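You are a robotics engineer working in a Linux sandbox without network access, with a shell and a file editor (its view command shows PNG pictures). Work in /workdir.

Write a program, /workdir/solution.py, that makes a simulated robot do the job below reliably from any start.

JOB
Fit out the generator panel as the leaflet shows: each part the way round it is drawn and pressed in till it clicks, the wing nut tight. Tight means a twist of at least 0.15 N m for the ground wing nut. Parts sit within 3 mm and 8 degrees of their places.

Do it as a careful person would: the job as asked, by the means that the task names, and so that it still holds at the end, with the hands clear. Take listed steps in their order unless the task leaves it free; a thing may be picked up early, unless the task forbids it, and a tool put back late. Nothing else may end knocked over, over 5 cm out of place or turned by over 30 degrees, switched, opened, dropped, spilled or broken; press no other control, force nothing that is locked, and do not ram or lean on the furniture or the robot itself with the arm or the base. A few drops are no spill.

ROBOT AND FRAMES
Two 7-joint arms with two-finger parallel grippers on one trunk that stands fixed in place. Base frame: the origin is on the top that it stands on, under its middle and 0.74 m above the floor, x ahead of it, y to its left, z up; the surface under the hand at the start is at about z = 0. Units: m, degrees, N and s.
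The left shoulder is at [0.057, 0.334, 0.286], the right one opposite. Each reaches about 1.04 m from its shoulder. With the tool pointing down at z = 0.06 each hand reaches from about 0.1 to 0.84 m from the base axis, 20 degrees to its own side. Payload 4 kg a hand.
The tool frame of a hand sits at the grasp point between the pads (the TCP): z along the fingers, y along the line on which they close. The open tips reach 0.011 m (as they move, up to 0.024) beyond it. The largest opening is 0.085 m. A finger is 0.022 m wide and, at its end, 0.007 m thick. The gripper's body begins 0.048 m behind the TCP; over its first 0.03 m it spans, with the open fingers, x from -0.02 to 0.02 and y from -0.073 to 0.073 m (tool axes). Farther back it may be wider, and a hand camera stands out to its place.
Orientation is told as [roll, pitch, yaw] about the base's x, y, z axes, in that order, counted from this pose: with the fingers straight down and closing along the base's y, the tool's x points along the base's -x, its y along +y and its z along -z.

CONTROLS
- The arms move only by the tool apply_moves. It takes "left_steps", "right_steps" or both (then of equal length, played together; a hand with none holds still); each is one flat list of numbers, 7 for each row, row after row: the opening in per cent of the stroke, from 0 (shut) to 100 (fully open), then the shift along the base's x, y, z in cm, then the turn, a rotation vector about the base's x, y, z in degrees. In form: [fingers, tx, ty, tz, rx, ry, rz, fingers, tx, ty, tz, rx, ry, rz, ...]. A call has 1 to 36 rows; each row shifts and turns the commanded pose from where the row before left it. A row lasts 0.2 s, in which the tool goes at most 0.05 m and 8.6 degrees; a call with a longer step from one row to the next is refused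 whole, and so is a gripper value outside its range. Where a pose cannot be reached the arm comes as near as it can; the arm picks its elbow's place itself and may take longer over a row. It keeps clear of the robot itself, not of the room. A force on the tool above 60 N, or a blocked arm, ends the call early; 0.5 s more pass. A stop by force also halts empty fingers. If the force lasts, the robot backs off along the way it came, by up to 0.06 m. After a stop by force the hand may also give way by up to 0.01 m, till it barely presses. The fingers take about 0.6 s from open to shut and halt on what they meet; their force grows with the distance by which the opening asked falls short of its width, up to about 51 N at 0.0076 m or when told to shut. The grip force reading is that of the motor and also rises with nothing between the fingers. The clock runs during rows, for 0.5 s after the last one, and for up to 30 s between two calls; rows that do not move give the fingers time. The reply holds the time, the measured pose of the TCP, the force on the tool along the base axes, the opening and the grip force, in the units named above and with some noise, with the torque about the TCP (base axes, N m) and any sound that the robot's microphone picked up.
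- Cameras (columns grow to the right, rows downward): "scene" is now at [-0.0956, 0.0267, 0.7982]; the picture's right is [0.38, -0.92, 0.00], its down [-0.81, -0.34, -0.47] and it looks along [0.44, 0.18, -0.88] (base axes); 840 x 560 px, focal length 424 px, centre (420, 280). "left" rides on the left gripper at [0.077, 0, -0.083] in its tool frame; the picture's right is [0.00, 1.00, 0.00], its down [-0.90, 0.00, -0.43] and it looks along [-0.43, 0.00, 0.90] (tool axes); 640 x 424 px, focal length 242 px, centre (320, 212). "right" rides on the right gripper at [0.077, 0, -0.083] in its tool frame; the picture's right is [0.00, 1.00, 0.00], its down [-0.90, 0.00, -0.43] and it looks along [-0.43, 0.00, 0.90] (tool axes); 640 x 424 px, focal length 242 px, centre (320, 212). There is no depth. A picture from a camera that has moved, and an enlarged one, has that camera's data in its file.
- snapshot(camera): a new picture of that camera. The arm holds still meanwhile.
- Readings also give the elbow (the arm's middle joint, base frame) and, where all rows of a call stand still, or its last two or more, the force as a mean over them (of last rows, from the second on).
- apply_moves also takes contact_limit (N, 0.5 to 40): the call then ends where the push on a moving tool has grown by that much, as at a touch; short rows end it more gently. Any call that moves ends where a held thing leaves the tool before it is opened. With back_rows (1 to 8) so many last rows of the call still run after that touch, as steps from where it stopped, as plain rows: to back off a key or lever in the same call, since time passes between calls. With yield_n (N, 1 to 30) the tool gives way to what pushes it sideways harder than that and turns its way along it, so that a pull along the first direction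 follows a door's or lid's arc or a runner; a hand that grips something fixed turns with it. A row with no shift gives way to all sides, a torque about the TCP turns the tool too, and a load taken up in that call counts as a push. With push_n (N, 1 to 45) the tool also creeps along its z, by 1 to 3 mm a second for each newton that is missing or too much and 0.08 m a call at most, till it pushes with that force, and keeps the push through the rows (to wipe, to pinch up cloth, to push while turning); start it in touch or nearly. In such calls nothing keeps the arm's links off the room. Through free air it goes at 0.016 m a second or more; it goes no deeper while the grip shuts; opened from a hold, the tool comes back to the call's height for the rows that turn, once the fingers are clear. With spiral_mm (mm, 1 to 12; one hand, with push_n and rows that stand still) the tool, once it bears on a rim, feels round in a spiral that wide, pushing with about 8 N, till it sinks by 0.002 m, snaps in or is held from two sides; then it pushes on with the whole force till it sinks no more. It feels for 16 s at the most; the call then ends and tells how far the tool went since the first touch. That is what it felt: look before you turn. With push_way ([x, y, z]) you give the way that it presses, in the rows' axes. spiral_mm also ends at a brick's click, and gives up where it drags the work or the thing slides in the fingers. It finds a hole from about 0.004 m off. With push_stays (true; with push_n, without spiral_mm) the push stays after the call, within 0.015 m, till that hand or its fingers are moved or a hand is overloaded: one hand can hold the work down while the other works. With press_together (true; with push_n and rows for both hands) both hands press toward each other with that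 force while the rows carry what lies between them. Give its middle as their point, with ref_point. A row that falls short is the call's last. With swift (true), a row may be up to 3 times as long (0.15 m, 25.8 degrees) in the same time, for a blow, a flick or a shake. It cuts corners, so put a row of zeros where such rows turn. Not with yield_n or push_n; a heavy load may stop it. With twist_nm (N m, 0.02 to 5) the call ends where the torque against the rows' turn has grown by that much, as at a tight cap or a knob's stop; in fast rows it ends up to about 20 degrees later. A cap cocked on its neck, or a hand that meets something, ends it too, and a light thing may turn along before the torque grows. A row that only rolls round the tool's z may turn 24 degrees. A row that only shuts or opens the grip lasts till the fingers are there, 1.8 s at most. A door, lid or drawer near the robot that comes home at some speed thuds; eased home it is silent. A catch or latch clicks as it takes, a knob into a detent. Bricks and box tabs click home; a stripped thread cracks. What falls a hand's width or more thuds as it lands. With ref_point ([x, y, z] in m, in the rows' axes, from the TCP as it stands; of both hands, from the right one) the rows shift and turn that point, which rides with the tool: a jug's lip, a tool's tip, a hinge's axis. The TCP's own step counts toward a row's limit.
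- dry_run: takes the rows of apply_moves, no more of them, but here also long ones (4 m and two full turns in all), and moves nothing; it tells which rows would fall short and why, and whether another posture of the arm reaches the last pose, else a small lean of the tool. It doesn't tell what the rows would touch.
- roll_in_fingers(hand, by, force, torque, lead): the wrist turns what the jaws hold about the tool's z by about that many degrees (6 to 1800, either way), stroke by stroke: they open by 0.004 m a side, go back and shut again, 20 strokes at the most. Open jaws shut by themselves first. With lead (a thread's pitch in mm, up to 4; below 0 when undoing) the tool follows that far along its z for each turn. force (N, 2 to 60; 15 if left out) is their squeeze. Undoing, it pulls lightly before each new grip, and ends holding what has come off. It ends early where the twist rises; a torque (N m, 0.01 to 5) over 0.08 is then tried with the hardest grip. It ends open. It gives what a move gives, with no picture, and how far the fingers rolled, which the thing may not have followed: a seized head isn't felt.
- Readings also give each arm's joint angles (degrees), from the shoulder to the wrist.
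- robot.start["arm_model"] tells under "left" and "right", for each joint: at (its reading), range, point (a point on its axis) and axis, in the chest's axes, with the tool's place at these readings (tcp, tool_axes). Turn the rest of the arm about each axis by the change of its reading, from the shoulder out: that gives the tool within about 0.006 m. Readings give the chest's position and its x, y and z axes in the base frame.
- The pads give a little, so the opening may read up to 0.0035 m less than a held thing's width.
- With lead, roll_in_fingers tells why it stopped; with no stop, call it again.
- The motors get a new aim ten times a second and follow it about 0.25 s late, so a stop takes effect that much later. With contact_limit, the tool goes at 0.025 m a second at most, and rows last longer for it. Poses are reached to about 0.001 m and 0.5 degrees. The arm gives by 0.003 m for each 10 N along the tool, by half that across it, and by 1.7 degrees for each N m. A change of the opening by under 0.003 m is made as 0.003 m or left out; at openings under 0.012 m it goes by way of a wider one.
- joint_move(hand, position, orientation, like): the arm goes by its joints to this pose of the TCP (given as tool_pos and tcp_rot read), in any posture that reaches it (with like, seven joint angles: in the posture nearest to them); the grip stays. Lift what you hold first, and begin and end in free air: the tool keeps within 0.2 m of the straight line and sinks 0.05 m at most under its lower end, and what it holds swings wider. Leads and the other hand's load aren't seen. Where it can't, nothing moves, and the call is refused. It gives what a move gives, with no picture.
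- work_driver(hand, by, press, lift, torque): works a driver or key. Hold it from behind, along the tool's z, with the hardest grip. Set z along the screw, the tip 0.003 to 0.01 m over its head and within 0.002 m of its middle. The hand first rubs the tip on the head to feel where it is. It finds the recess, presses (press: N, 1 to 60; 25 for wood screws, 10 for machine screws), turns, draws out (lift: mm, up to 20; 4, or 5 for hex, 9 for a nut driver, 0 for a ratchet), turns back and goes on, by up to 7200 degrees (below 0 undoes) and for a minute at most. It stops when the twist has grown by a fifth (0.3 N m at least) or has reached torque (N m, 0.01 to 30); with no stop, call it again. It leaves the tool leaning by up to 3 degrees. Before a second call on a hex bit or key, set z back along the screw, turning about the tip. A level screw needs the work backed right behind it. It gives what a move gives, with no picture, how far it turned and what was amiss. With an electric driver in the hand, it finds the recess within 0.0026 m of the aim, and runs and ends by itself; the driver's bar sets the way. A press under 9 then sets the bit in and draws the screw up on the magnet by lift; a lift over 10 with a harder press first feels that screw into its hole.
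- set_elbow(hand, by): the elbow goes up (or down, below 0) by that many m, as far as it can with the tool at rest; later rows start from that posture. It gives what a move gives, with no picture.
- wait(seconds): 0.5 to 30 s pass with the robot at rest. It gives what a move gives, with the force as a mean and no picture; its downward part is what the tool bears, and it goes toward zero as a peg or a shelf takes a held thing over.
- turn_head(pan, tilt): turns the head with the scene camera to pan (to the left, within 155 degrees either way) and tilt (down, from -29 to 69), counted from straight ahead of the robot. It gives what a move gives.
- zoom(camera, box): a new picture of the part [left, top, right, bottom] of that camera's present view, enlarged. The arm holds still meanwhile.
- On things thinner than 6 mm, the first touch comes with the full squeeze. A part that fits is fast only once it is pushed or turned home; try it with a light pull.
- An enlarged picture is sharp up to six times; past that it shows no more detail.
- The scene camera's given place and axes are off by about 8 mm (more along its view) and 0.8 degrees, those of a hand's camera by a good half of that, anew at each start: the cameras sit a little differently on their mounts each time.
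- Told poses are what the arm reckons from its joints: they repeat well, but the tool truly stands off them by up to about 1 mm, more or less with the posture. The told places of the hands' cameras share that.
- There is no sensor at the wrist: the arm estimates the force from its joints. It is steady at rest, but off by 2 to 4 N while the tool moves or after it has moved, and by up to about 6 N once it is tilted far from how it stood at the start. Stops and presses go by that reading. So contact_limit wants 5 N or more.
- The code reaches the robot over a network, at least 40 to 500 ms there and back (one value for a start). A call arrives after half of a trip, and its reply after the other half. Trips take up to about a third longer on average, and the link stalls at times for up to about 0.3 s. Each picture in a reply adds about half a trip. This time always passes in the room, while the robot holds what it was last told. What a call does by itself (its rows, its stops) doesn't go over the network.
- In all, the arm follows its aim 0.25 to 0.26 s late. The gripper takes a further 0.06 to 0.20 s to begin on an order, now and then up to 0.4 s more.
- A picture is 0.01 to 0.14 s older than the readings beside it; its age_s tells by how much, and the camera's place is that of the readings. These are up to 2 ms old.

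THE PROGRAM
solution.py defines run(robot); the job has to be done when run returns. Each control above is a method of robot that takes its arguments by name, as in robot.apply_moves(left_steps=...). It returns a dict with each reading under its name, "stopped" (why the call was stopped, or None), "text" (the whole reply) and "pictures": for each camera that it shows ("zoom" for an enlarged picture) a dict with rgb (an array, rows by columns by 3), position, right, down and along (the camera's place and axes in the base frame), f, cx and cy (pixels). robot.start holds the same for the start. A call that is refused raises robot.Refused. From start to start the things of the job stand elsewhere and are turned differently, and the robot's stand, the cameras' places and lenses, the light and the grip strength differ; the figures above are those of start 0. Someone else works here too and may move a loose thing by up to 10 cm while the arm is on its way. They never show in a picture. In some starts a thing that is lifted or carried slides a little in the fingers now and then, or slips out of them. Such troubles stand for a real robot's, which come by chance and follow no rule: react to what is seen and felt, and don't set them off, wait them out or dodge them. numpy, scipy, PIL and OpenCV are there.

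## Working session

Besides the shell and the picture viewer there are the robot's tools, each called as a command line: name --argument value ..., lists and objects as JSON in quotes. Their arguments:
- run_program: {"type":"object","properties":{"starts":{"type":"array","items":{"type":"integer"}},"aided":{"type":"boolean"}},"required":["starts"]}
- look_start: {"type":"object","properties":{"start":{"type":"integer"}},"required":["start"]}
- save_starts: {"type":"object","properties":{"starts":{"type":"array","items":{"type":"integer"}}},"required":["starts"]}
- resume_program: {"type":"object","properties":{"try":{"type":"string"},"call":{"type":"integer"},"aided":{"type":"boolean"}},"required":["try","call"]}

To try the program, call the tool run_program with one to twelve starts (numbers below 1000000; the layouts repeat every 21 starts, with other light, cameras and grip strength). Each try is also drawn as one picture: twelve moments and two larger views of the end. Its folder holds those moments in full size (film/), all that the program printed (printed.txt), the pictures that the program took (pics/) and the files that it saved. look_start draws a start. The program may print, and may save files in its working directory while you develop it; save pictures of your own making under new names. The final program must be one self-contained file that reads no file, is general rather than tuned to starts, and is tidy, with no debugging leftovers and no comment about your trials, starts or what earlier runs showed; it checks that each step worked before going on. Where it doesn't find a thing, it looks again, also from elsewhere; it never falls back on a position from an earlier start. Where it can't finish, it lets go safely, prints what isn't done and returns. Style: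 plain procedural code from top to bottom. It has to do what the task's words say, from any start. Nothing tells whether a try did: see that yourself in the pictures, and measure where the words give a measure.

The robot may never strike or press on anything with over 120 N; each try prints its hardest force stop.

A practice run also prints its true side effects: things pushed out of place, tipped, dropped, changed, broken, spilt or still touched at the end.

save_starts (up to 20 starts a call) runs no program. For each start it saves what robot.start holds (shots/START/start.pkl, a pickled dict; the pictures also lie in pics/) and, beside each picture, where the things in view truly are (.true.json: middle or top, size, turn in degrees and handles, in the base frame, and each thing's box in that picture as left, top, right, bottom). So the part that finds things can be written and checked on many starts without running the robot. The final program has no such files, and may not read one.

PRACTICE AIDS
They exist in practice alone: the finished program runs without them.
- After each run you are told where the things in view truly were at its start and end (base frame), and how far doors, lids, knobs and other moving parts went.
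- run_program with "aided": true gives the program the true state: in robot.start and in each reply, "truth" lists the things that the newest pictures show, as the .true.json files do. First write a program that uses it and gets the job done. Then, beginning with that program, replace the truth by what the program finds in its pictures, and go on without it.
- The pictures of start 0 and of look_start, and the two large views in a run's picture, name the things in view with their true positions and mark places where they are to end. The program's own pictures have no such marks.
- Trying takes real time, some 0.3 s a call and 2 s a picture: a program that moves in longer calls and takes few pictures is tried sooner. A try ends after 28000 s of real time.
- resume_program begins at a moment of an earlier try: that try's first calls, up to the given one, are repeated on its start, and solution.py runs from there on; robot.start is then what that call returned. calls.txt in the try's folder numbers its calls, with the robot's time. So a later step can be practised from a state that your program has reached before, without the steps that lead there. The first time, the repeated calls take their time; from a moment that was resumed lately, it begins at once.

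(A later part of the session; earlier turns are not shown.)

```bash
cd /workdir; ls; ls dev dev/src; wc -l dev/src/*.py; cat dev/build.py
```

```text
dev
pics
runs
shots
solution.py
start0
tmp
dev:
ba_panel.py
build.py
cal0.py
common.py
debug.py
dims.py
dims2.py
exp1.py
exp2.py
exp3.py
exp4.py
exp5.py
exp_head.py
fake.py
kin_test.py
leaf.py
lib0.py
mont.py
src
sub.py
t3.py
t4.py
t5.py
t_hand.py
t_leaf.py
t_mast.py
t_plan.py
t_rec.py
t_rec2.py
t_room.py
vm.py
wv.py

dev/src:
a_geometry.py
b_models.py
c_fit.py
d_room.py
e_arms.py
f_plan.py
g_see.py
h_grasp.py
i_work.py
z_run.py
  143 dev/src/a_geometry.py
  114 dev/src/b_models.py
  156 dev/src/c_fit.py
   88 dev/src/d_room.py
  113 dev/src/e_arms.py
  255 dev/src/f_plan.py
  337 dev/src/g_see.py
  117 dev/src/h_grasp.py
  268 dev/src/i_work.py
   33 dev/src/z_run.py
 1624 total
import sys,glob
s=''.join(open(f).read() for f in sorted(glob.glob('/workdir/dev/src/*.py')))
if 'final' not in sys.argv: s+=open('/workdir/dev/debug.py').read()
open('/workdir/solution.py','w').write(s);compile(s,'solution.py','exec');print(s.count('\n'),'lines')
```

```bash
cd /workdir/dev; cat src/a_geometry.py src/b_models.py
```

```text
"""Fit out the generator panel as its leaflet shows.

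The panel, the leaflet and the parts are found by laying models of their shapes over the pictures.
Each part is picked up, stood upright on the table first where need be, measured in the fingers,
set into its place and pressed until it clicks; the wing nut is run down and tightened.

Poses are 4 x 4 matrices in the base frame, in metres.  The models are written in millimetres.
"""
import itertools

import cv2
import numpy as np
from scipy import ndimage
from scipy.optimize import least_squares
from scipy.sparse.csgraph import shortest_path
from scipy.spatial import ConvexHull
from scipy.spatial.transform import Rotation

# ---------------------------------------------------------------- geometry

MM = 0.001
X, Y, Z = np.eye(3)
inverse = np.linalg.inv


def length(v):
    return np.linalg.norm(v, axis=-1)


def unit(v):
    v = np.asarray(v, float)
    return v / np.maximum(length(v), 1e-12)[..., None]


def frame(rotation=np.eye(3), position=(0, 0, 0)):
    pose = np.eye(4)
    pose[:3, :3], pose[:3, 3] = rotation, position
    return pose


def shift(*position):
    return frame(position=position)


def turn(axis, degrees):
    return frame(Rotation.from_rotvec(unit(axis) * np.radians(degrees)).as_matrix())


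def carry(pose, points):
    """The points of a thing, as they lie when it has this pose."""
    return np.asarray(points) @ pose[:3, :3].T + pose[:3, 3]


def nudged(pose, step):
    """The pose after a shift (step[:3]) and a turn (step[3:], radians) along its own axes."""
    return pose @ frame(Rotation.from_rotvec(step[3:]).as_matrix(), step[:3])


def rotation_between(first, second):
    """The rotation vector, in degrees about the base's axes, that takes one pose to the other."""
    return Rotation.from_matrix(second[:3, :3] @ first[:3, :3].T).as_rotvec(degrees=True)


def lean_of(axis):
    """Degrees between an axis and straight up."""
    return np.degrees(np.arccos(np.clip(axis[..., 2], -1, 1)))


# ---------------------------------------------------------------- shapes

def oblong(width, depth, x=0, y=0):
    return np.array([[1, 1], [-1, 1], [-1, -1], [1, -1]]) * [width / 2, depth / 2] + [x, y]


def circle(diameter, x=0, y=0, corners=32):
    angles = (np.arange(corners) + 0.5) * 2 * np.pi / corners
    return np.c_[np.cos(angles), np.sin(angles)] * diameter / 2 + [x, y]


def layer(outline, z):
    return np.c_[outline, np.broadcast_to(z, len(outline))]


def solid(colour, *layers):
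    """A convex piece: its corners, its face planes, and its edges with the normals beside them."""
    corners = np.vstack(layers) * MM
    hull = ConvexHull(corners)
    edges = []
    for face, plane, beside in zip(hull.simplices, hull.equations, hull.neighbors):
        for k, other in enumerate(hull.equations[beside]):
            if plane[:3] @ other[:3] < 0.99999 and tuple(plane) < tuple(other):
                edges.append([*corners[np.delete(face, k)], plane[:3], other[:3], plane[:3] + other[:3]])
    return dict(colour=colour, corners=corners, edges=edges, planes=np.unique(hull.equations.round(6), axis=0))


def block(colour, width, depth, low, high, bevel):
    return solid(colour, *[layer(oblong(width - 2 * bevel, depth - 2 * bevel), z) for z in (low, high)],
                 *[layer(outline, z) for z in (low + bevel, high - bevel)
                   for outline in (oblong(width, depth - 2 * bevel), oblong(width - 2 * bevel, depth))])


def drum(colour, diameter, low, high, bevel, x=0, y=0):
    return solid(colour, *[layer(circle(diameter - 2 * bevel, x, y), z) for z in (low, high)],
                 *[layer(circle(diameter, x, y), z) for z in (low + bevel, high - bevel)])


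def mark(colour, outline, z):
    """Something flat that is printed on a top face, or the mouth of a bore."""
    corners = layer(outline, z + 0.1) * MM
    return dict(colour=colour, corners=corners, planes=None,
                edges=[[a, b, Z, -Z, np.cross(b - a, Z)] for a, b in zip(corners, np.roll(corners, -1, axis=0))])


def wrapping(corners):
    """A convex piece with few faces that encloses these points."""
    ways = [way for way in itertools.product((-1, 0, 1), repeat=3) if way[2]]
    ways = unit(np.vstack([ways, carry(turn(Z, 11.25), layer(circle(2, corners=16), 0))]))
    return dict(corners=corners, planes=np.c_[ways, -(corners @ ways.T).max(0)])


def placed(piece, pose=np.eye(4), margin=0.0):
    """A convex piece as it stands in the room, grown by the margin."""
    corners = carry(pose, piece["corners"])
    middle = (corners.min(0) + corners.max(0)) / 2
    return dict(planes=piece["planes"] @ inverse(pose) - [0, 0, 0, margin], middle=middle,
                radius=1.2 * length(corners - middle).max() + 2 * margin)


def model(pieces, spacing=1.2 * MM):
    """Gather pieces, and set points along all their edges for the pictures to be searched at."""
    rows = []
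    for index, piece in enumerate(pieces):
        darker = (piece["colour"] == "dark") - (piece["colour"] == "pale")
        for a, b, first, second, outward in piece["edges"]:
            count = max(1, int(length(b - a) / spacing))
            rows += [[*(a + (b - a) * (k + 0.5) / count), *unit(b - a), *first, *second, *unit(outward),
                      length(b - a) / count, darker, index] for k in range(count)]
    rows = np.array(rows)
    corners = np.vstack([piece["corners"] for piece in pieces])
    return dict(pieces=pieces, points=rows[:, 0:3], along=rows[:, 3:6], first=rows[:, 6:9], second=rows[:, 9:12],
                outward=rows[:, 12:15], span=rows[:, 15], darker=rows[:, 16], owner=rows[:, 17].astype(int),
                corners=corners, middle=(corners.min(0) + corners.max(0)) / 2, half=np.ptp(corners, axis=0) / 2)


# ---------------------------------------------------------------- the things of the job
# A part's origin is the middle of the face that it sits on once it is fitted, and its axes are then
# the panel's: x to the reader's right, y away from the reader, z up.

def section(size, grown=0):
    return (circle if len(size) == 1 else oblong)(*(np.array(size) + grown))


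def shank(size, depth):
    """The dark body that goes through the plate, with its lead-in."""
    lead = 2.2 if len(size) == 1 else 3
    return solid("dark", layer(section(size), 1), layer(section(size), lead - depth), layer(section(size, -3), -depth))


def curved_slot(bearing):
    angles = np.radians(bearing + np.linspace(-24.2, 24.2, 5))
    ways = np.c_[np.cos(angles), np.sin(angles)]
    return np.vstack([13.8 * ways, 10.85 * ways[::-1]])


def wing(side):
    profile = [(5.5, 2), (14, 5.7), (17, 13), (15, 17), (9, 17), (5.5, 9.3)]
    return solid("warm", *[np.array([[side * x, y, z] for x, z in profile]) for y in (-1.7, 1.7)])


def resting_poses(corners, alike):
    """The ways in which a part can lie still on a level top, upright first, each at height zero."""
    hull = ConvexHull(corners)
    centre = (corners.min(0) + corners.max(0)) / 2
    bearings = range(0, 360 // alike, 90) if alike else [0]
    poses = []
    for down in [-Z, *[turn(Z, bearing)[:3, 0] for bearing in bearings], Z]:
        facing = hull.equations[:, :3] @ down
        met = -(hull.equations[:, :3] @ centre + hull.equations[:, 3]) / np.maximum(facing, 1e-6)
        rotation = Rotation.align_vectors([-Z], [hull.equations[met.argmin(), :3]])[0].as_matrix()
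        poses.append(frame(rotation, -Z * (corners @ rotation[2]).min()))
    return poses


def kind(pieces, body, alike, knob=(0, 0)):
    """A kind of part.  Its first piece is the flange, by which it is held.

    body is the size of what goes through the plate, alike how often it looks the same in a full turn
    (0: always), knob the size of a control on it that the fingers must not press."""
    shape = model(pieces)
    flange = pieces[0]["corners"]
    return dict(shape, body=body, alike=alike, knob=np.array(knob) * MM, rests=resting_poses(shape["corners"], alike),
                hull=wrapping(shape["corners"]), width=np.ptp(flange, axis=0)[:2], height=flange[:, 2].max(),
                depth=-shape["corners"][:, 2].min())


def pilot_light(colour):
    return kind([drum(colour, 22, 0, 13, 1), shank([16], 12)], [16], 0)


KINDS = {
    "ground collar": kind([drum("warm", 17.5, 0, 9, 0.6), mark("any", circle(8.6), 9)], [], 0),
    "ground wing nut": kind([drum("warm", 17, 0, 9, 1), wing(1), wing(-1), mark("any", circle(6.7), 9)], [], 2),
    "hour meter": kind([block("any", 50, 28, 0, 11.2, 1.3), shank([44, 22], 20),
                        mark("pale", oblong(41.7, 12, 0, 3.35), 11.3), mark("warm", oblong(41.7, 4.6, 0, -7.5), 11.3)],
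                       [44, 22], 1),
    "volt meter": kind([block("dark", 48, 48, 0, 11.2, 1.25), shank([42, 42], 23.8),
                        mark("pale", oblong(40.2, 29.6, 0, 5.25), 11.2)], [42, 42], 1),
    "engine switch": kind([block("dark", 28, 34, 0, 9, 1.25), shank([22, 28], 18),
                           solid("warm", layer(oblong(18, 24), 9), layer(oblong(18, 24), [17, 17, 11, 11]))],
                          [22, 28], 1, knob=(18, 24)),
    "green pilot light": pilot_light("green"),
    "orange pilot light": pilot_light("warm"),
    "square outlet": kind([block("pale", 40, 40, 0, 11.2, 1.25), shank([34, 34], 21.7),
                           mark("dark", oblong(2.7, 10.4, -6.4, 4.3), 11.2), mark("dark", oblong(2.7, 8.5, 6.4, 4.3), 11.2),
                           mark("dark", circle(7.6, 0, -7.85), 11.2)], [34, 34], 1),
    "reset breaker": kind([block("dark", 22, 34, 0, 11, 1.3), shank([16, 28], 18), drum("pale", 11, 9, 17, 1.2)],
                          [16, 28], 2, knob=(11, 11)),
    "round outlet": kind([drum("blue", 50, 0, 12.3, 1.2), shank([44], 24.3), mark("pale", circle(40.8), 12.3),
                          *[mark("dark", curved_slot(bearing), 12.3) for bearing in (90, 210, 330)]], [44], 3),
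    "accessory port": kind([drum("any", 31, 0, 11, 0.5), shank([25], 22), mark("any", circle(21.4), 10.9)], [25], 0),
    "dust cap": kind([drum("dark", 27, 0, 11, 1.1), shank([18], 7)], [], 0),
}

NUT = "ground wing nut"

# The leaflet's steps in their order: the part, and its seat from the middle of the plate's top (mm).
STEPS = [
    ("ground collar", (153.8, 36, 3)),
    ("ground wing nut", (153.8, 36, 12)),
    ("hour meter", (-20, 36, 0)),
    ("volt meter", (-95, 36, 0)),
    ("engine switch", (-160, 36, 0)),
    ("green pilot light", (42, 36, 0)),
    ("orange pilot light", (89, 36, 0)),
    ("square outlet", (-155, -36, 0)),
    ("square outlet", (-90, -36, 0)),
    ("reset breaker", (-35, -36, 0)),
    ("reset breaker", (89, -36, 0)),
    ("round outlet", (27, -36, 0)),
    ("accessory port", (148, -36, 0)),
    ("dust cap", (148, -36, 11)),
]
PLATE_HEIGHT, STUD_HEIGHT, THREAD_PITCH = 42 * MM, 23 * MM, 1.25 * MM


HOLES = {(name, seat): section(KINDS[name]["body"], 0.8) + seat[:2] for name, seat in STEPS if KINDS[name]["body"]}
PLATE = model([mark("any", oblong(380, 160), -0.1), *[mark("dark", hole, -0.1) for hole in HOLES.values()]], 2.5 * MM)
FIXTURE = [solid("any", *[layer(oblong(384, 172), z) for z in (-42, 0)]),
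           solid("any", *[layer(oblong(444, 176), z) for z in (-42, -29)]),
           drum("any", 7, 0, 23, 1, *STEPS[0][1][:2])]

# The leaflet is a card that stands like a tent; its origin is the middle of its foot.
LEAFLET = solid("pale", *[np.array([[x, 0, 0], [x, 146, 263], [x, 195, 0]]) for x in (-210, 210)])
LEAFLET_CORNERS = np.array([[210, 0, 0], [210, 146, 263], [-210, 146, 263], [-210, 0, 0]]) * MM
LEAFLET_FACE = model([dict(colour="pale", corners=LEAFLET_CORNERS, planes=None,
                           edges=[[a, b, -Y, Y, (a + b) / 2 - LEAFLET_CORNERS.mean(0)]
                                  for a, b in zip(LEAFLET_CORNERS, np.roll(LEAFLET_CORNERS, -1, axis=0))])], 5 * MM)
```

```bash
cd /workdir/dev; cat src/c_fit.py src/d_room.py src/e_arms.py
```

```text
# ---------------------------------------------------------------- laying a model over a picture

def project(view, points):
    local = (np.asarray(points) - view["pose"][:3, 3]) @ view["pose"][:3, :3]
    return local[..., :2] / np.maximum(local[..., 2:], 1e-3) * view["f"] + view["centre"]


def point_under(view, pixels, height):
    """Where the rays through pixels come down to this height."""
    slopes = (np.asarray(pixels) - view["centre"]) / view["f"]
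    rays = slopes @ view["pose"][:3, :2].T + view["pose"][:3, 2]
    return view["pose"][:3, 3] + rays * (height - view["pose"][2, 3]) / np.minimum(rays[..., 2:], -1e-3)


def in_picture(view, points, border=0):
    pixels = project(view, points)
    return ((pixels > border) & (pixels < np.array(view["image"].shape[1::-1]) - border)).all(-1)


def pixel_size(view, point):
    return np.maximum((point - view["pose"][:3, 3]) @ view["pose"][:3, 2], 0.02) / view["f"]


def sample(image, pixels):
    """The image's values at an array (rows x columns x 2) of places."""
    return cv2.remap(image, (pixels - 0.5).astype(np.float32), None, cv2.INTER_LINEAR, borderMode=cv2.BORDER_REPLICATE)


def hidden_by(planes, eye, points):
    """Which points a convex piece hides from the eye."""
    outside = points @ planes[:, :3].T + planes[:, 3] + 0.05 * MM
    rate = unit(eye - points) @ planes[:, :3].T
    crossing = -outside / np.where(np.abs(rate) < 1e-9, 1e-9, rate)
    enter = np.where(rate <= -1e-9, crossing, 0).max(1)
    leave = np.minimum(np.where(rate > -1e-9, crossing, np.inf).min(1), length(eye - points))
    return leave > np.maximum(enter, 0)


def screened(screens, eye, points):
    """Which points any of these placed pieces hides from the eye."""
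    hidden = np.zeros(len(points), bool)
    ways = unit(points - eye)
    for screen in screens:
        near = length(np.cross(ways, screen["middle"] - eye)) < screen["radius"]
        hidden[near] |= hidden_by(screen["planes"], eye, points[near])
    return hidden


def outline_points(shape, pose, view, screens=()):
    """Indices of the model's edge points that show as an outline or a marking in this view."""
    eye = carry(inverse(pose), view["pose"][:3, 3])
    sight = eye - shape["points"]
    chosen = np.flatnonzero(((sight * shape["first"]).sum(1) > 0) != ((sight * shape["second"]).sum(1) > 0))
    for index, piece in enumerate(shape["pieces"]):
        if piece["planes"] is not None:
            chosen = chosen[(shape["owner"][chosen] == index) | ~hidden_by(piece["planes"], eye, shape["points"][chosen])]
    points = carry(pose, shape["points"][chosen])
    return chosen[in_picture(view, points, 4) & ~screened(screens, view["pose"][:3, 3], points)]


def seen_spans(shape, pose, view, chosen):
    """The length of outline that each of these points stands for, as foreshortened in the view."""
    sight = unit(carry(inverse(pose), view["pose"][:3, 3]) - shape["points"][chosen])
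    return shape["span"][chosen] * length(np.cross(sight, shape["along"][chosen]))


def edge_profiles(shape, pose, view, chosen, reach):
    """Search the picture across each outline point, from reach pixels inside to as far outside.

    Returns the points' pixels, the outward directions, how clear an edge (0 to 1) lies at each
    step, and where exactly it lies."""
    points = carry(pose, shape["points"][chosen])
    pixels = project(view, points)
    along, outward = (unit(project(view, points + 0.1 * MM * shape[way][chosen] @ pose[:3, :3].T) - pixels)
                      for way in ("along", "outward"))
    across = along[:, ::-1] * [1, -1]
    across *= np.where((across * outward).sum(1) < 0, -1, 1)[:, None]
    steps = np.arange(-reach - 2, reach + 3)
    line = pixels[:, None] + steps[:, None] * across[:, None]
    profile = sum(sample(view["image"], line + side * along[:, None]) for side in (-2, -1, 0, 1, 2)) / 5
    change = profile[:, 2:] - profile[:, :-2]
    slope = length(change)
    before, peak, after = slope[:, :-2], slope[:, 1:-1], slope[:, 2:]
    contrast = peak / np.sqrt(profile[:, 2:-2].mean(2) + 20)
    clear = np.where((peak >= before) & (peak > after), contrast ** 2 / (contrast ** 2 + 1), 0)
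    clear *= 0.8 + 0.2 * np.minimum(contrast / 6, 1)
    clear[shape["darker"][chosen, None] * change[:, 1:-1].sum(2) < 0] *= 0.2
    exactly = steps[2:-2] + np.clip(0.5 * (before - after) / np.minimum(before - 2 * peak + after, -1e-3), -0.5, 0.5)
    return pixels, across, clear, exactly


def find_edges(shape, pose, view, chosen, slack):
    """The picture's edge next to each outline point: its place, its normal and how clear and near it is."""
    pixels, across, clear, exactly = edge_profiles(shape, pose, view, chosen, int(3 * slack))
    worth = clear * np.exp(-0.5 * (exactly / slack) ** 2)
    best = np.arange(len(chosen)), worth.argmax(1)
    return pixels + exactly[best][:, None] * across, across, worth[best]


def outline_slopes(view, pivot, step, points, across):
    """How far each outline point moves outward in the picture for each of the six ways to nudge the pivot."""
    moved = [project(view, carry(nudged(pivot, step + one), points)) for one in [np.zeros(6), *1e-6 * np.eye(6)]]
    return ((moved[1:] - moved[0]) * across).sum(2).T * 1e6


def likeliest_step(clear, slopes, weights, centre, freedom, slack):
    """Try many steps at once and breed from the best: the step that lays most outline on clear edges."""
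    random = np.random.default_rng(0)
    reach = clear.shape[1] // 2
    steps = np.vstack([np.zeros(6), centre + random.normal(size=(1500, 6)) * freedom])
    for width in np.geomspace(max(reach / 8, slack), slack, 5):
        taps = np.arange(-int(2 * width), int(2 * width) + 1)
        near = ndimage.grey_dilation(clear, structure=-0.25 * (taps[None] / width) ** 2)
        near[:, [0, -1]] = 0
        columns = np.clip(steps @ slopes.T + reach + 0.5, 0, 2 * reach).astype(int)
        worth = near[np.arange(len(near)), columns] @ weights - 0.01 * (((steps - centre) / freedom) ** 2).sum(1)
        best = steps[np.argsort(-worth)[:40]]
        spread = inverse(slopes.T @ (slopes * weights[:, None]) / (0.6 * width) ** 2 + np.diag(4 / freedom ** 2))
        steps = np.vstack([best, np.repeat(best, 20, axis=0) + random.normal(size=(800, 6)) @ np.linalg.cholesky(spread).T])
    return best[0]


def fit(shape, pose, view, freedom, axes=np.eye(3), screens=()):
    """Move a model until its outline lies on the picture's edges.

    freedom tells how far off the pose may be along (mm) and about (degrees) the given axes.
    Returns the pose and the share of the outline that was met."""
    pivot = frame(axes, carry(pose, shape["middle"]))
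    relative = inverse(pivot) @ pose
    freedom = np.maximum(freedom, 1e-3) * np.repeat([MM, np.radians(1)], 3)
    slack = max(1.0, 0.25 * MM / pixel_size(view, pivot[:3, 3]))
    step, met = np.zeros(6), 0.0
    for stage in range(7):
        chosen = outline_points(shape, pose, view, screens)
        if len(chosen) < 8:
            return pose, 0.0
        if stage < 2:
            chosen = chosen[::1 + len(chosen) // 250]
        found, across, worth = find_edges(shape, pose, view, chosen, slack)
        points = carry(relative, shape["points"][chosen])
        slopes = outline_slopes(view, pivot, step, points, across)
        weights = seen_spans(shape, pose, view, chosen)
        weights /= weights.sum()
        met = worth @ weights
        if stage < 2:
            reach = int(np.clip(2.5 * np.percentile(length(slopes * freedom), 80), 3 * slack, 80))
            clear = edge_profiles(shape, pose, view, chosen, reach)[2]
            step = step + likeliest_step(clear, slopes, weights, -step, freedom, slack)
        elif stage < 6:
            miss = ((project(view, carry(pose, shape["points"][chosen])) - found) * across).sum(1)
            weights *= 60 * worth / slack ** 2
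            step = step + np.linalg.solve(slopes.T @ (slopes * weights[:, None]) + np.diag(1 / freedom ** 2),
                                          -slopes.T @ (weights * miss) - step / freedom ** 2)
        pose = nudged(pivot, step) @ relative
    return pose, met


# ---------------------------------------------------------------- finding the panel, the wall and the leaflet

def view_of(picture, correction):
    axes = Rotation.from_matrix(np.c_[picture["right"], picture["down"], picture["along"]]).as_matrix()
    told = frame(axes, picture["position"])
    return dict(told=told, pose=nudged(told, correction), f=picture["f"], centre=np.array([picture["cx"], picture["cy"]]),
                image=cv2.GaussianBlur(np.asarray(picture["rgb"], np.float32), (0, 0), 0.7))


def level_grid(middle, reach, step, height):
    x, y = np.meshgrid(*[np.arange(-reach, reach, step) + at for at in middle[:2]])
    return np.stack([x, y, np.full_like(x, height)], -1)


def yellowness(colours):
    return np.clip((colours[..., 1] - colours[..., 2]) / (colours.sum(-1) + 20) * 4, 0, 1)


def find_panel(view):
    """The pose of the middle of the plate's top, and the share of its outline that the view bears out."""
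    step = 5 * MM
    grid = level_grid([0.2, 0], 1.0, step, PLATE_HEIGHT)
    yellow = yellowness(sample(view["image"], project(view, grid))) * in_picture(view, grid)
    matches = []
    for yaw in range(0, 180, 4):
        local = np.abs(carry(turn(Z, -yaw), level_grid([0, 0], 52 * step, step, 0)))[..., :2] / MM
        plate, beside = (local < [190, 80]).all(-1), (local < [250, 125]).all(-1) & (local > [215, 90]).any(-1)
        match = cv2.filter2D(yellow.astype(np.float32), -1, np.float32(plate / plate.sum() - beside / beside.sum()))
        matches.append((match.max(), yaw, grid.reshape(-1, 3)[match.argmax()]))
    _, yaw, middle = max(matches, key=lambda match: match[0])
    fits = [fit(PLATE, shift(*middle) @ turn(Z, yaw + half) @ shift(along * MM, 0, 0), view, [10, 8, 6, 1, 1, 2])
            for half in (0, 180) for along in (-30, 0, 30)]
    pose, met = max(fits, key=lambda found: found[1])
    return levelled(pose, PLATE_HEIGHT), met


def levelled(pose, height):
    return shift(*pose[:2, 3], height) @ turn(Z, np.degrees(np.arctan2(pose[1, 0], pose[0, 0])))


def find_leaflet(view, panel):
    """The pose of the middle of the leaflet's foot, and the share of its outline that the view bears out."""
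    white = np.log(view["image"].min(2) + 10)
    points, outward = LEAFLET_FACE["points"][::4], LEAFLET_FACE["outward"][::4]
    places = level_grid([0, 0.35], 0.4, 8 * MM, 0)[20:70].reshape(-1, 1, 3)
    matches = []
    for yaw in range(-24, 25, 3):
        inside, outside = (carry(levelled(panel, 0), places + carry(turn(Z, yaw), points + side * outward))
                           for side in (-7 * MM, 10 * MM))
        paler = sample(white, project(view, inside)) - sample(white, project(view, outside))
        match = (np.clip(paler, -0.2, 0.4) * in_picture(view, outside)).mean(1)
        matches.append((match.max(), levelled(panel, 0) @ shift(*places[match.argmax(), 0]) @ turn(Z, yaw)))
    fits = [fit(LEAFLET_FACE, pose, view, [8, 8, 4, 0.5, 0.5, 2]) for _, pose in sorted(matches, key=lambda m: -m[0])[:3]]
    pose, met = max(fits, key=lambda found: found[1])
    return levelled(pose, 0), met


def find_wall(view, panel, leaflet):
    """How far behind the panel's middle the grey table meets the wooden wall, or None if that doesn't show."""
    grid = level_grid([0, 0.5], 0.8, 5 * MM, 0)[100:]
    points = carry(levelled(panel, 0), grid)
    hidden = screened([placed(LEAFLET, leaflet, 15 * MM)], view["pose"][:3, 3], points.reshape(-1, 3))
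    seen = in_picture(view, points) & ~hidden.reshape(grid.shape[:2])
    wooden = yellowness(sample(view["image"], project(view, points))) > 0.35
    rise = ndimage.uniform_filter1d(((wooden[6:] * 1.0 - wooden[:-6]) * (seen[6:] & seen[:-6])).sum(1), 5)
    rows = np.flatnonzero((rise > max(15, 0.4 * rise.max())) & (rise == ndimage.maximum_filter1d(rise, 11)))
    return grid[rows[0] + 3, 0, 1] if len(rows) else None


def adjust_cameras(sightings, panel):
    """The panel's pose and each camera's error on its mount, from the plate's poses in several views."""
    corners = layer(oblong(330, 130), 0) * MM
    cameras = ("scene", *HANDS)
    doubt = np.array([[6, 6, 12, 10, 10, 10], [4, 4, 7, 7, 7, 7], [4, 4, 7, 7, 7, 7]]) * MM

    def unpack(values):
        return panel @ shift(*values[:2], 0) @ turn(Z, np.degrees(values[2])), dict(zip(cameras, values[3:].reshape(3, 6)))

    def misses(values):
        pose, errors = unpack(values)
        rows = [values[3:] / doubt.ravel()]
        for camera, told, seen in sightings:
            expected, found = carry(inverse(nudged(told, errors[camera])) @ pose, corners), carry(seen, corners)
            rows += [((unit(expected) - unit(found)) * length(found)[:, None]).ravel() / (0.4 * MM)]
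        return np.concatenate(rows)
    return unpack(least_squares(misses, np.zeros(21), x_scale=MM, loss="soft_l1", f_scale=2).x)


# ---------------------------------------------------------------- the arms and the room that they need

HANDS = ("left", "right")
POINTING_DOWN = np.diag([-1.0, 1, -1])
UPPER_ARM, FOREARM, WRIST_TO_TOOL = 0.4208, 0.3144, 0.3095
JOINT_SIGNS = {"left": np.array([-1, 1, 1, 1, 1, 1, 1]), "right": np.array([1, 1, -1, 1, -1, 1, -1])}
SWIVELS = np.radians(np.arange(-70, 71, 10))
WIDEST = 85 * MM
CAMERA_MOUNT = frame(Rotation.from_matrix(np.c_[Y, [-0.9026, 0, -0.4305], [-0.4305, 0, 0.9026]]).as_matrix(),
                     [0.077, 0, -0.083])
MAST = [drum("any", 94, 0, 80, 1), solid("any", *[layer(oblong(200, 56, -22), z) for z in (75, 110)]),
        solid("any", layer(circle(36, corners=8), 100), layer(circle(90, -140, corners=8), 720)),
        solid("any", *[layer(circle(240, -150, corners=8), z) for z in (700, 900)])]


def arm_of(start, hand):
    """One arm's joint axes in the base frame, as they stand at the start's readings."""
    told = start["arm_model"][hand]
    chest = np.array(start["chest position"])
    points = np.array(told["point"]) + chest
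    return dict(at=np.array(told["at"]), limits=np.array(told["range"]), points=points, axes=unit(told["axis"]),
                shoulder=np.array([*points[0, :2], points[1, 2]]), signs=JOINT_SIGNS[hand],
                tool=frame(Rotation.from_matrix(np.transpose(told["tool_axes"])).as_matrix(), told["tcp"] + chest))


def forward(arm, joints):
    """The tool's poses for rows of joint angles, with the places and axes of the joints."""
    pose = np.tile(np.eye(4), (len(joints), 1, 1))
    places, axes = [], []
    for point, axis, angles in zip(arm["points"], arm["axes"], np.radians(joints - arm["at"]).T):
        places.append(pose[:, :3, :3] @ point + pose[:, :3, 3])
        axes.append(pose[:, :3, :3] @ axis)
        link = np.tile(np.eye(4), (len(joints), 1, 1))
        link[:, :3, :3] = Rotation.from_rotvec(angles[:, None] * axis).as_matrix()
        link[:, :3, 3] = point - link[:, :3, :3] @ point
        pose = pose @ link
    return pose @ arm["tool"], np.stack(places, 1), np.stack(axes, 1)


def ball_joint(rotations):
    return np.stack([np.arctan2(rotations[..., 1, 2], rotations[..., 0, 2]), np.arccos(np.clip(rotations[..., 2, 2], -1, 1)),
                     np.arctan2(rotations[..., 2, 1], -rotations[..., 2, 0])], -1)


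def postures(arm, tools):
    """For each tool pose, joint angles for every swivel of the elbow and either bend of the wrist.

    The arm is taken to have a ball joint at its shoulder and its wrist.  Returns the angles, the
    elbows' places and how many degrees each posture has to spare (below zero where it can't be had)."""
    wrists = tools[:, None, :3, 3] - WRIST_TO_TOOL * tools[:, None, :3, 2]
    span = length(wrists - arm["shoulder"])[..., None]
    line = (wrists - arm["shoulder"]) / span
    along = np.minimum((UPPER_ARM ** 2 - FOREARM ** 2 + span ** 2) / (2 * span), UPPER_ARM - 1e-4)
    up = unit(Z - line * line[..., 2:])
    aside = np.cos(SWIVELS)[:, None] * up + np.sin(SWIVELS)[:, None] * np.cross(line, up)
    elbows = arm["shoulder"] + along * line + np.sqrt(UPPER_ARM ** 2 - along ** 2) * aside
    upper, lower = unit(elbows - arm["shoulder"]), unit(wrists - elbows)
    hinge = unit(np.cross(upper, lower))
    upper_axes, lower_axes = (np.stack([np.cross(hinge, link), hinge, link], -1) for link in (upper, lower))
    bend = np.arccos(np.clip((upper * lower).sum(-1, keepdims=True), -1, 1))
    wrist = ball_joint(lower_axes.swapaxes(-1, -2) @ tools[:, None, :3, :3] * [-1, -1, 1])
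    joints = np.concatenate([np.concatenate([ball_joint(upper_axes), bend, way], -1)
                             for way in (wrist, wrist * [1, -1, 1] + [np.pi, 0, np.pi])], 1)
    joints = (np.degrees(joints) * arm["signs"] + 180) % 360 - 180
    spare = np.minimum(joints - arm["limits"][:, 0], arm["limits"][:, 1] - joints) - [8, 0, 8, 0, 8, 0, 8]
    spare = np.minimum(spare.min(-1), np.minimum(joints[..., 3] - 16, np.abs(joints[..., 5]) - 6))
    return joints, np.tile(elbows, (1, 2, 1)), np.where(span[..., 0] < UPPER_ARM + FOREARM, spare, -1)


def exact_joints(arm, tool, joints):
    """The joint angles nearest to the given ones that put the real arm's tool at this pose."""
    for _ in range(4):
        (reached,), (places,), (axes,) = forward(arm, joints[None])
        slopes = np.hstack([np.cross(axes, reached[:3, 3] - places), axes]).T
        miss = np.r_[tool[:3, 3] - reached[:3, 3], np.radians(rotation_between(reached, tool))]
        joints = joints + np.degrees(slopes.T @ np.linalg.solve(slopes @ slopes.T + 1e-5 * np.eye(6), miss))
    return joints


def tip_reach(gap):
    """How far the fingertips stand beyond the tool's origin at this opening."""
    return np.interp(gap, [0, 0.0206, 0.0427, 0.064, 0.085], [0.024, 0.0243, 0.0222, 0.0183, 0.0111])


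def hand_balls(gap):
    """Balls (x, y, z, radius) in the tool's frame that make up the hand; the pads are marked by their corners."""
    inner, tip = gap / 2 / MM, tip_reach(gap) / MM
    knuckle = np.array([57 + inner / 6, -63 - inner / 2])
    ankle = np.array([inner + 24, tip - 52])
    balls = [[0, y, -68, 23] for y in (-20, 20)] + [[0, 0, z, 44] for z in (-105, -135, -170, -205, -240, -275)]
    balls += [[83, 0, -98, 22], [62, 0, -154, 22], [-42, 0, -100, 24], [0, 0, -310, 58]]
    for side in (1, -1):
        balls += [[x * 11, side * (inner + out), tip - back, 0] for x in (-1, 0, 1) for out, back in ((0, 0), (7, 0), (7, 14))]
        balls += [[x * 8, side * (inner + 14), tip - back, 0] for x in (-1, 1) for back in (7, 18, 30)]
        balls += [[x * 7, side * y, z, 12] for x in (-1, 1)
                  for y, z in ((inner + 11, tip - 43), ankle, (ankle + knuckle) / 2, knuckle)]
        balls += [[62, side * 28, -154, 22]]
    return np.array(balls) * MM


def link_balls(shoulder, elbows, wrists):
    """Balls along the upper arm and the forearm."""
    shares = np.linspace(0.25, 1, 6)[:, None]
    elbows, wrists = elbows[..., None, :], wrists[..., None, :]
    middles = np.concatenate([shoulder + shares * (elbows - shoulder), elbows + (shares - 0.1) * (wrists - elbows)], -2)
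    return np.concatenate([middles, np.full_like(middles[..., :1], 0.062)], -1)


def carry_balls(tools, balls):
    middles = balls[:, :3] @ tools[:, :3, :3].swapaxes(1, 2) + tools[:, None, :3, 3]
    return np.concatenate([middles, np.broadcast_to(balls[:, 3:], (*middles.shape[:2], 1))], -1)
```

```bash
cd /workdir/dev; cat src/f_plan.py
```

```text
def limb(first, last, radius):
    """A placed piece round the line between two points."""
    pose = frame(Rotation.align_vectors([last - first], [Z])[0].as_matrix(), first)
    return placed(wrapping(np.outer([0, length(last - first)], Z)), pose, radius)


def column(arm, margin):
    return limb(arm["shoulder"] * [1, 1, 0], arm["shoulder"], 48 * MM + margin)


def arm_pieces(arm, joints, margin):
    """Placed pieces round an arm's links and the body of its hand."""
    (tool,), (places,), _ = forward(arm, np.array([joints]))
    return [limb(arm["shoulder"], places[3], 56 * MM + margin), limb(places[3], places[5], 52 * MM + margin),
            limb(places[5], carry(tool, [0, 0, -0.11]), 48 * MM + margin)]


def hand_piece(tool, margin):
    return placed(wrapping(np.array([[x * side, y, z] for side in (-0.65, 1) for x, z in ((20, 25), (105, -100), (85, -175))
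                                     for y in (-75, 75)]) * MM), tool, margin)


def furniture(cell, margin):
    """What stands on the table besides the parts and the arms."""
    return [placed(LEAFLET, cell["leaflet"], 4 * margin), *[placed(piece, cell["panel"], margin) for piece in FIXTURE],
            *[placed(piece, margin=3 * margin) for piece in MAST]]


def part_pieces(cell, margin, without=None):
    return [placed(KINDS[part["name"]]["hull"], part["pose"], margin) for part in cell["parts"]
            if part is not without and part["state"] != "held"]


def barriers_for(cell, hand, without=None, headroom=0.0):
    """All that an arm has to keep off while the other one is parked; its own column comes first.

    The table's back corners count as taken: other things are kept there."""
    other, table, wall = other_hand(hand), levelled(cell["panel"], 0), cell["wall"] / MM
    room = [(oblong(4000, 4000), -200, headroom / MM), (oblong(4000, 1000, 0, wall + 500), 0, 2000),
            *[(oblong(600, 240, x, wall - 120), 0, 215) for x in (-810, 810)]]
    parked = cell["parked"].get(other, joints_of(cell, other))
    return [column(cell["arms"][hand], 3 * MM), column(cell["arms"][other], 3 * MM),
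            *[placed(solid("any", layer(outline, low), layer(outline, high)), table) for outline, low, high in room],
            *arm_pieces(cell["arms"][other], parked, 15 * MM),
            hand_piece(forward(cell["arms"][other], np.array([parked]))[0][0], 15 * MM),
            *furniture(cell, cell["doubt"]), *part_pieces(cell, 1 * MM, without)]


def gaps_to(barriers, balls):
    """The least gap between each barrier and each row of balls; 4 cm stands for anything more."""
    flat = balls.reshape(-1, 4)
    gaps = np.full((len(barriers), len(flat)), 0.04, np.float32)
    middles, radii = np.float32(flat[:, :3]), np.float32(flat[:, 3])
    squares = (middles ** 2).sum(1)
    for gap, barrier in zip(gaps, barriers):
        middle, planes = np.float32(barrier["middle"]), np.float32(barrier["planes"])
        near = squares - 2 * middles @ middle + middle @ middle < (barrier["radius"] + radii + 0.04) ** 2
        gap[near] = np.minimum((planes[:, :3] @ middles[near].T + planes[:, 3:]).max(0) - radii[near], 0.04)
    return gaps.reshape(len(barriers), *balls.shape[:-1]).min(-1)


def way_costs(cell, hand, way, balls, barriers):
    """How awkward it is to take the tool along each of several ways, and the best joints to begin each with.

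    way is a list of stations, each an array with one tool pose for each way.  The cost is infinite
    where the arm can't follow or where something would be touched."""
    arm = cell["arms"][hand]
    costs, starts = np.full(len(way[0]), np.inf), np.zeros((len(way[0]), 7))
    joints, elbows, spare = (np.array(values) for values in zip(*[postures(arm, tools) for tools in way]))
    spare = np.where(np.abs(np.diff(joints, axis=0)).max((0, 3), initial=0) < 55, spare.min(0), -1)
    left = np.flatnonzero(spare.max(1) > 0)
    if len(left):
        gaps = np.min([gaps_to(barriers, carry_balls(tools[left], balls)) for tools in way], axis=0)
        costs[left] = np.where(gaps.min(0) > 0, 1.5 * np.exp(-np.maximum(gaps, 0) / (6 * MM)).sum(0), np.inf)
    which, posture = np.nonzero((spare > 0) & np.isfinite(costs)[:, None])
    if len(which):
        wrists = way[-1][which, :3, 3] - WRIST_TO_TOOL * way[-1][which, :3, 2]
        gaps = gaps_to(barriers[1:], link_balls(arm["shoulder"], elbows[-1, which, posture], wrists)).min(0)
        each = np.full(spare.shape, np.inf)
        each[which, posture] = np.where(gaps > 0, 3 * np.exp(-spare[which, posture] / 10) + 1 - gaps / 0.04, np.inf)
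        each += np.tile(SWIVELS ** 2, 2) + (joints[0, ..., 6] / 150) ** 2 + np.abs(joints[0, ..., 4]) / 120
        costs, starts = costs + each.min(1), joints[0, np.arange(len(each)), each.argmin(1)]
    else:
        costs[:] = np.inf
    return costs, starts


def from_above(tools, rise):
    """The stations of a straight way down to these tool poses."""
    return [shift(0, 0, share * rise) @ tools for share in (1, 0.6, 0.3, 0)]


def arm_gaps(arm, joints, balls, barriers):
    """The least gap between each barrier and the hand or the links, for rows of joint angles."""
    tools, places, _ = forward(arm, joints)
    return np.minimum(gaps_to(barriers, carry_balls(tools, balls)),
                      gaps_to([barriers[1], *barriers[1:]], link_balls(arm["shoulder"], places[:, 3], places[:, 5])))


def swing_is_clear(arm, first, last, balls, barriers):
    """Whether the arm can go by its joints between two postures, with more room the farther it is from both."""
    joints = np.linspace(first, last, int(np.abs(last - first).max() / 2.5) + 3)
    track = forward(arm, joints)[0][:, :3, 3]
    if length(track - np.linspace(track[0], track[-1], len(track))).max() > 0.16 \
            or track[:, 2].min() < track[[0, -1], 2].min() - 0.035:
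        return False
    gaps = arm_gaps(arm, joints, balls, barriers)
    needed = np.minimum(*[gaps[:, [end]] - 4 * MM + 0.1 * length(track - track[end]) for end in (0, -1)])
    return (gaps > np.minimum(needed, 0.02)).all()


def folded(arm, bearings):
    """Postures with the hand drawn up high, close to the shoulder."""
    return np.array([[bearing, 0, 0, 80, 0, 100, 0] for bearing in bearings], float) * arm["signs"]


def find_route(cell, hand, goal, balls, barriers, seed):
    """Postures by which the arm gets to the goal's joints, or None: the shortest way through a random road map."""
    arm, start = cell["arms"][hand], joints_of(cell, hand)
    random = np.random.default_rng(seed)
    shares = np.clip(random.uniform(-0.2, 1.2, (300, 1)), 0, 1)
    stops = start + shares * (goal - start) + random.uniform(0, 1, (300, 1)) * random.normal(
        [0, -20, 0, 0, 0, 0, 0], [30, 15, 15, 20, 15, 20, 25], (300, 7))
    stops = np.vstack([folded(arm, range(-160, 161, 40)), stops])
    stops = np.clip(stops, arm["limits"][:, 0] + [6, 6, 6, 15, 6, 6, 6], arm["limits"][:, 1] - 6)
    free = (arm_gaps(arm, stops, balls, barriers).min(0) > 0.025) & (np.abs(stops[:, 5]) > 8)
    stops = np.vstack([start, goal, stops[free][:70]])
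    effort = length((stops[:, None] - stops) * [1, 1, 1, 1, 0.6, 0.6, 0.4]) + 30
    checked = set()
    for _ in range(400):
        before = shortest_path(effort, method="D", indices=0, return_predecessors=True)[1]
        route = [1]
        while route[0] > 0:
            route.insert(0, before[route[0]])
        if route[0] < 0:
            break
        for leg in zip(route, route[1:]):
            if leg not in checked and not swing_is_clear(arm, *stops[list(leg)], balls, barriers):
                effort[leg] = effort[leg[::-1]] = np.inf
                break
            checked.add(leg)
        else:
            return stops[route[1:]]
    return None


# ---------------------------------------------------------------- moving

def ask(cell, control, **arguments):
    """Call one of the robot's controls and keep its readings and what it heard."""
    reply = getattr(cell["robot"], control)(**arguments)
    cell["readings"].update(reply)
    cell["heard"] += str(reply.get("heard") or "")
    return reply


def other_hand(hand):
    return HANDS[hand == HANDS[0]]


def joints_of(cell, hand):
    return np.array(cell["readings"][f"{hand}_joint angles"])


def gap_of(cell, hand):
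    return cell["readings"][f"{hand}_finger_gap"]


def tool_of(cell, hand):
    rotation = Rotation.from_euler("xyz", cell["readings"][f"{hand}_tcp_rot"], degrees=True)
    return frame(rotation.as_matrix() @ POINTING_DOWN, cell["readings"][f"{hand}_tool_pos"])


def play(cell, hand, rows, **options):
    """Run rows of shifts (m) and turns (degrees) with the hand's opening as last set."""
    opening = np.clip(100 * cell["openings"][hand] / WIDEST, 0, 100)
    steps = [float(value) for row in rows for value in (opening, *np.multiply(row, [100, 100, 100, 1, 1, 1]))]
    return ask(cell, "apply_moves", **{f"{hand}_steps": steps}, **options)


def still(count):
    return np.zeros((count, 6))


def set_fingers(cell, hand, gap):
    cell["openings"][hand] = gap
    play(cell, hand, still(1))


def glide(cell, hand, target, pace=20 * MM, **options):
    """Take the tool straight to a pose, at so much a row.  Tells whether nothing stopped it."""
    tool = tool_of(cell, hand)
    way = np.r_[target[:3, 3] - tool[:3, 3], rotation_between(tool, target)]
    count = int(np.clip(np.ceil(max(length(way[:3]) / pace, length(way[3:]) / 5)), 1, 36))
    return not play(cell, hand, [way / count] * count, **options)["stopped"]


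def lift(cell, hand, height):
    return glide(cell, hand, shift(0, 0, height) @ tool_of(cell, hand))


def loaded_hand(cell, hand):
    """The balls of the hand as it is now, with what it holds."""
    balls = hand_balls(gap_of(cell, hand))
    for part in cell["parts"]:
        if part["state"] == "held" and part["hand"] == hand:
            shape = KINDS[part["name"]]
            corners = shape["middle"] + shape["half"] * np.array(list(itertools.product((-1, 0, 1), repeat=3)))
            balls = np.vstack([balls, np.c_[carry(part["in_hand"], corners), np.zeros(27)]])
    return balls


def swing(cell, hand, goal):
    """Take the arm by its joints, well above the table, to the goal.  Tells whether it got there."""
    barriers = barriers_for(cell, hand, headroom=45 * MM)
    for seed in range(4):
        route = find_route(cell, hand, goal, loaded_hand(cell, hand), barriers, seed)
        if route is None:
            continue
        try:
            for joints, tool in zip(route, forward(cell["arms"][hand], route)[0]):
                angles = Rotation.from_matrix(tool[:3, :3] @ POINTING_DOWN).as_euler("xyz", degrees=True)
                if ask(cell, "joint_move", hand=hand, position=tool[:3, 3].tolist(), orientation=angles.tolist(),
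                       like=joints.tolist())["stopped"]:
                    return False
            return True
        except cell["robot"].Refused:
            continue
    return False


def park(cell, hand):
    """Fold an arm up, away from the work, unless it is so already."""
    if hand in cell["parked"]:
        if np.abs(joints_of(cell, hand) - cell["parked"][hand]).max() < 15 or swing(cell, hand, cell["parked"][hand]):
            return True
    arm = cell["arms"][hand]
    joints = folded(arm, range(-160, 161, 10))
    tools = forward(arm, joints)[0]
    apart = np.minimum(length(tools[:, :2, 3] - cell["panel"][:2, 3]), 0.62) + np.minimum(
        length(tools[:, :2, 3] - cell["arms"][other_hand(hand)]["shoulder"][:2]), 0.8)
    room = arm_gaps(arm, joints, hand_balls(WIDEST), barriers_for(cell, hand)).min(0)
    worth = apart - np.abs(joints[:, 0] - joints_of(cell, hand)[0]) / 1500 + 30 * room
    for choice in joints[np.argsort(-worth)[:12:3]]:
        if swing(cell, hand, choice):
            cell["parked"][hand] = choice
            return True
    return False


def travel(cell, hand, tool, joints):
    """Park the other arm, then take this one's tool to a pose in about the given posture."""
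    return park(cell, other_hand(hand)) and swing(cell, hand, exact_joints(cell["arms"][hand], tool, joints))
```

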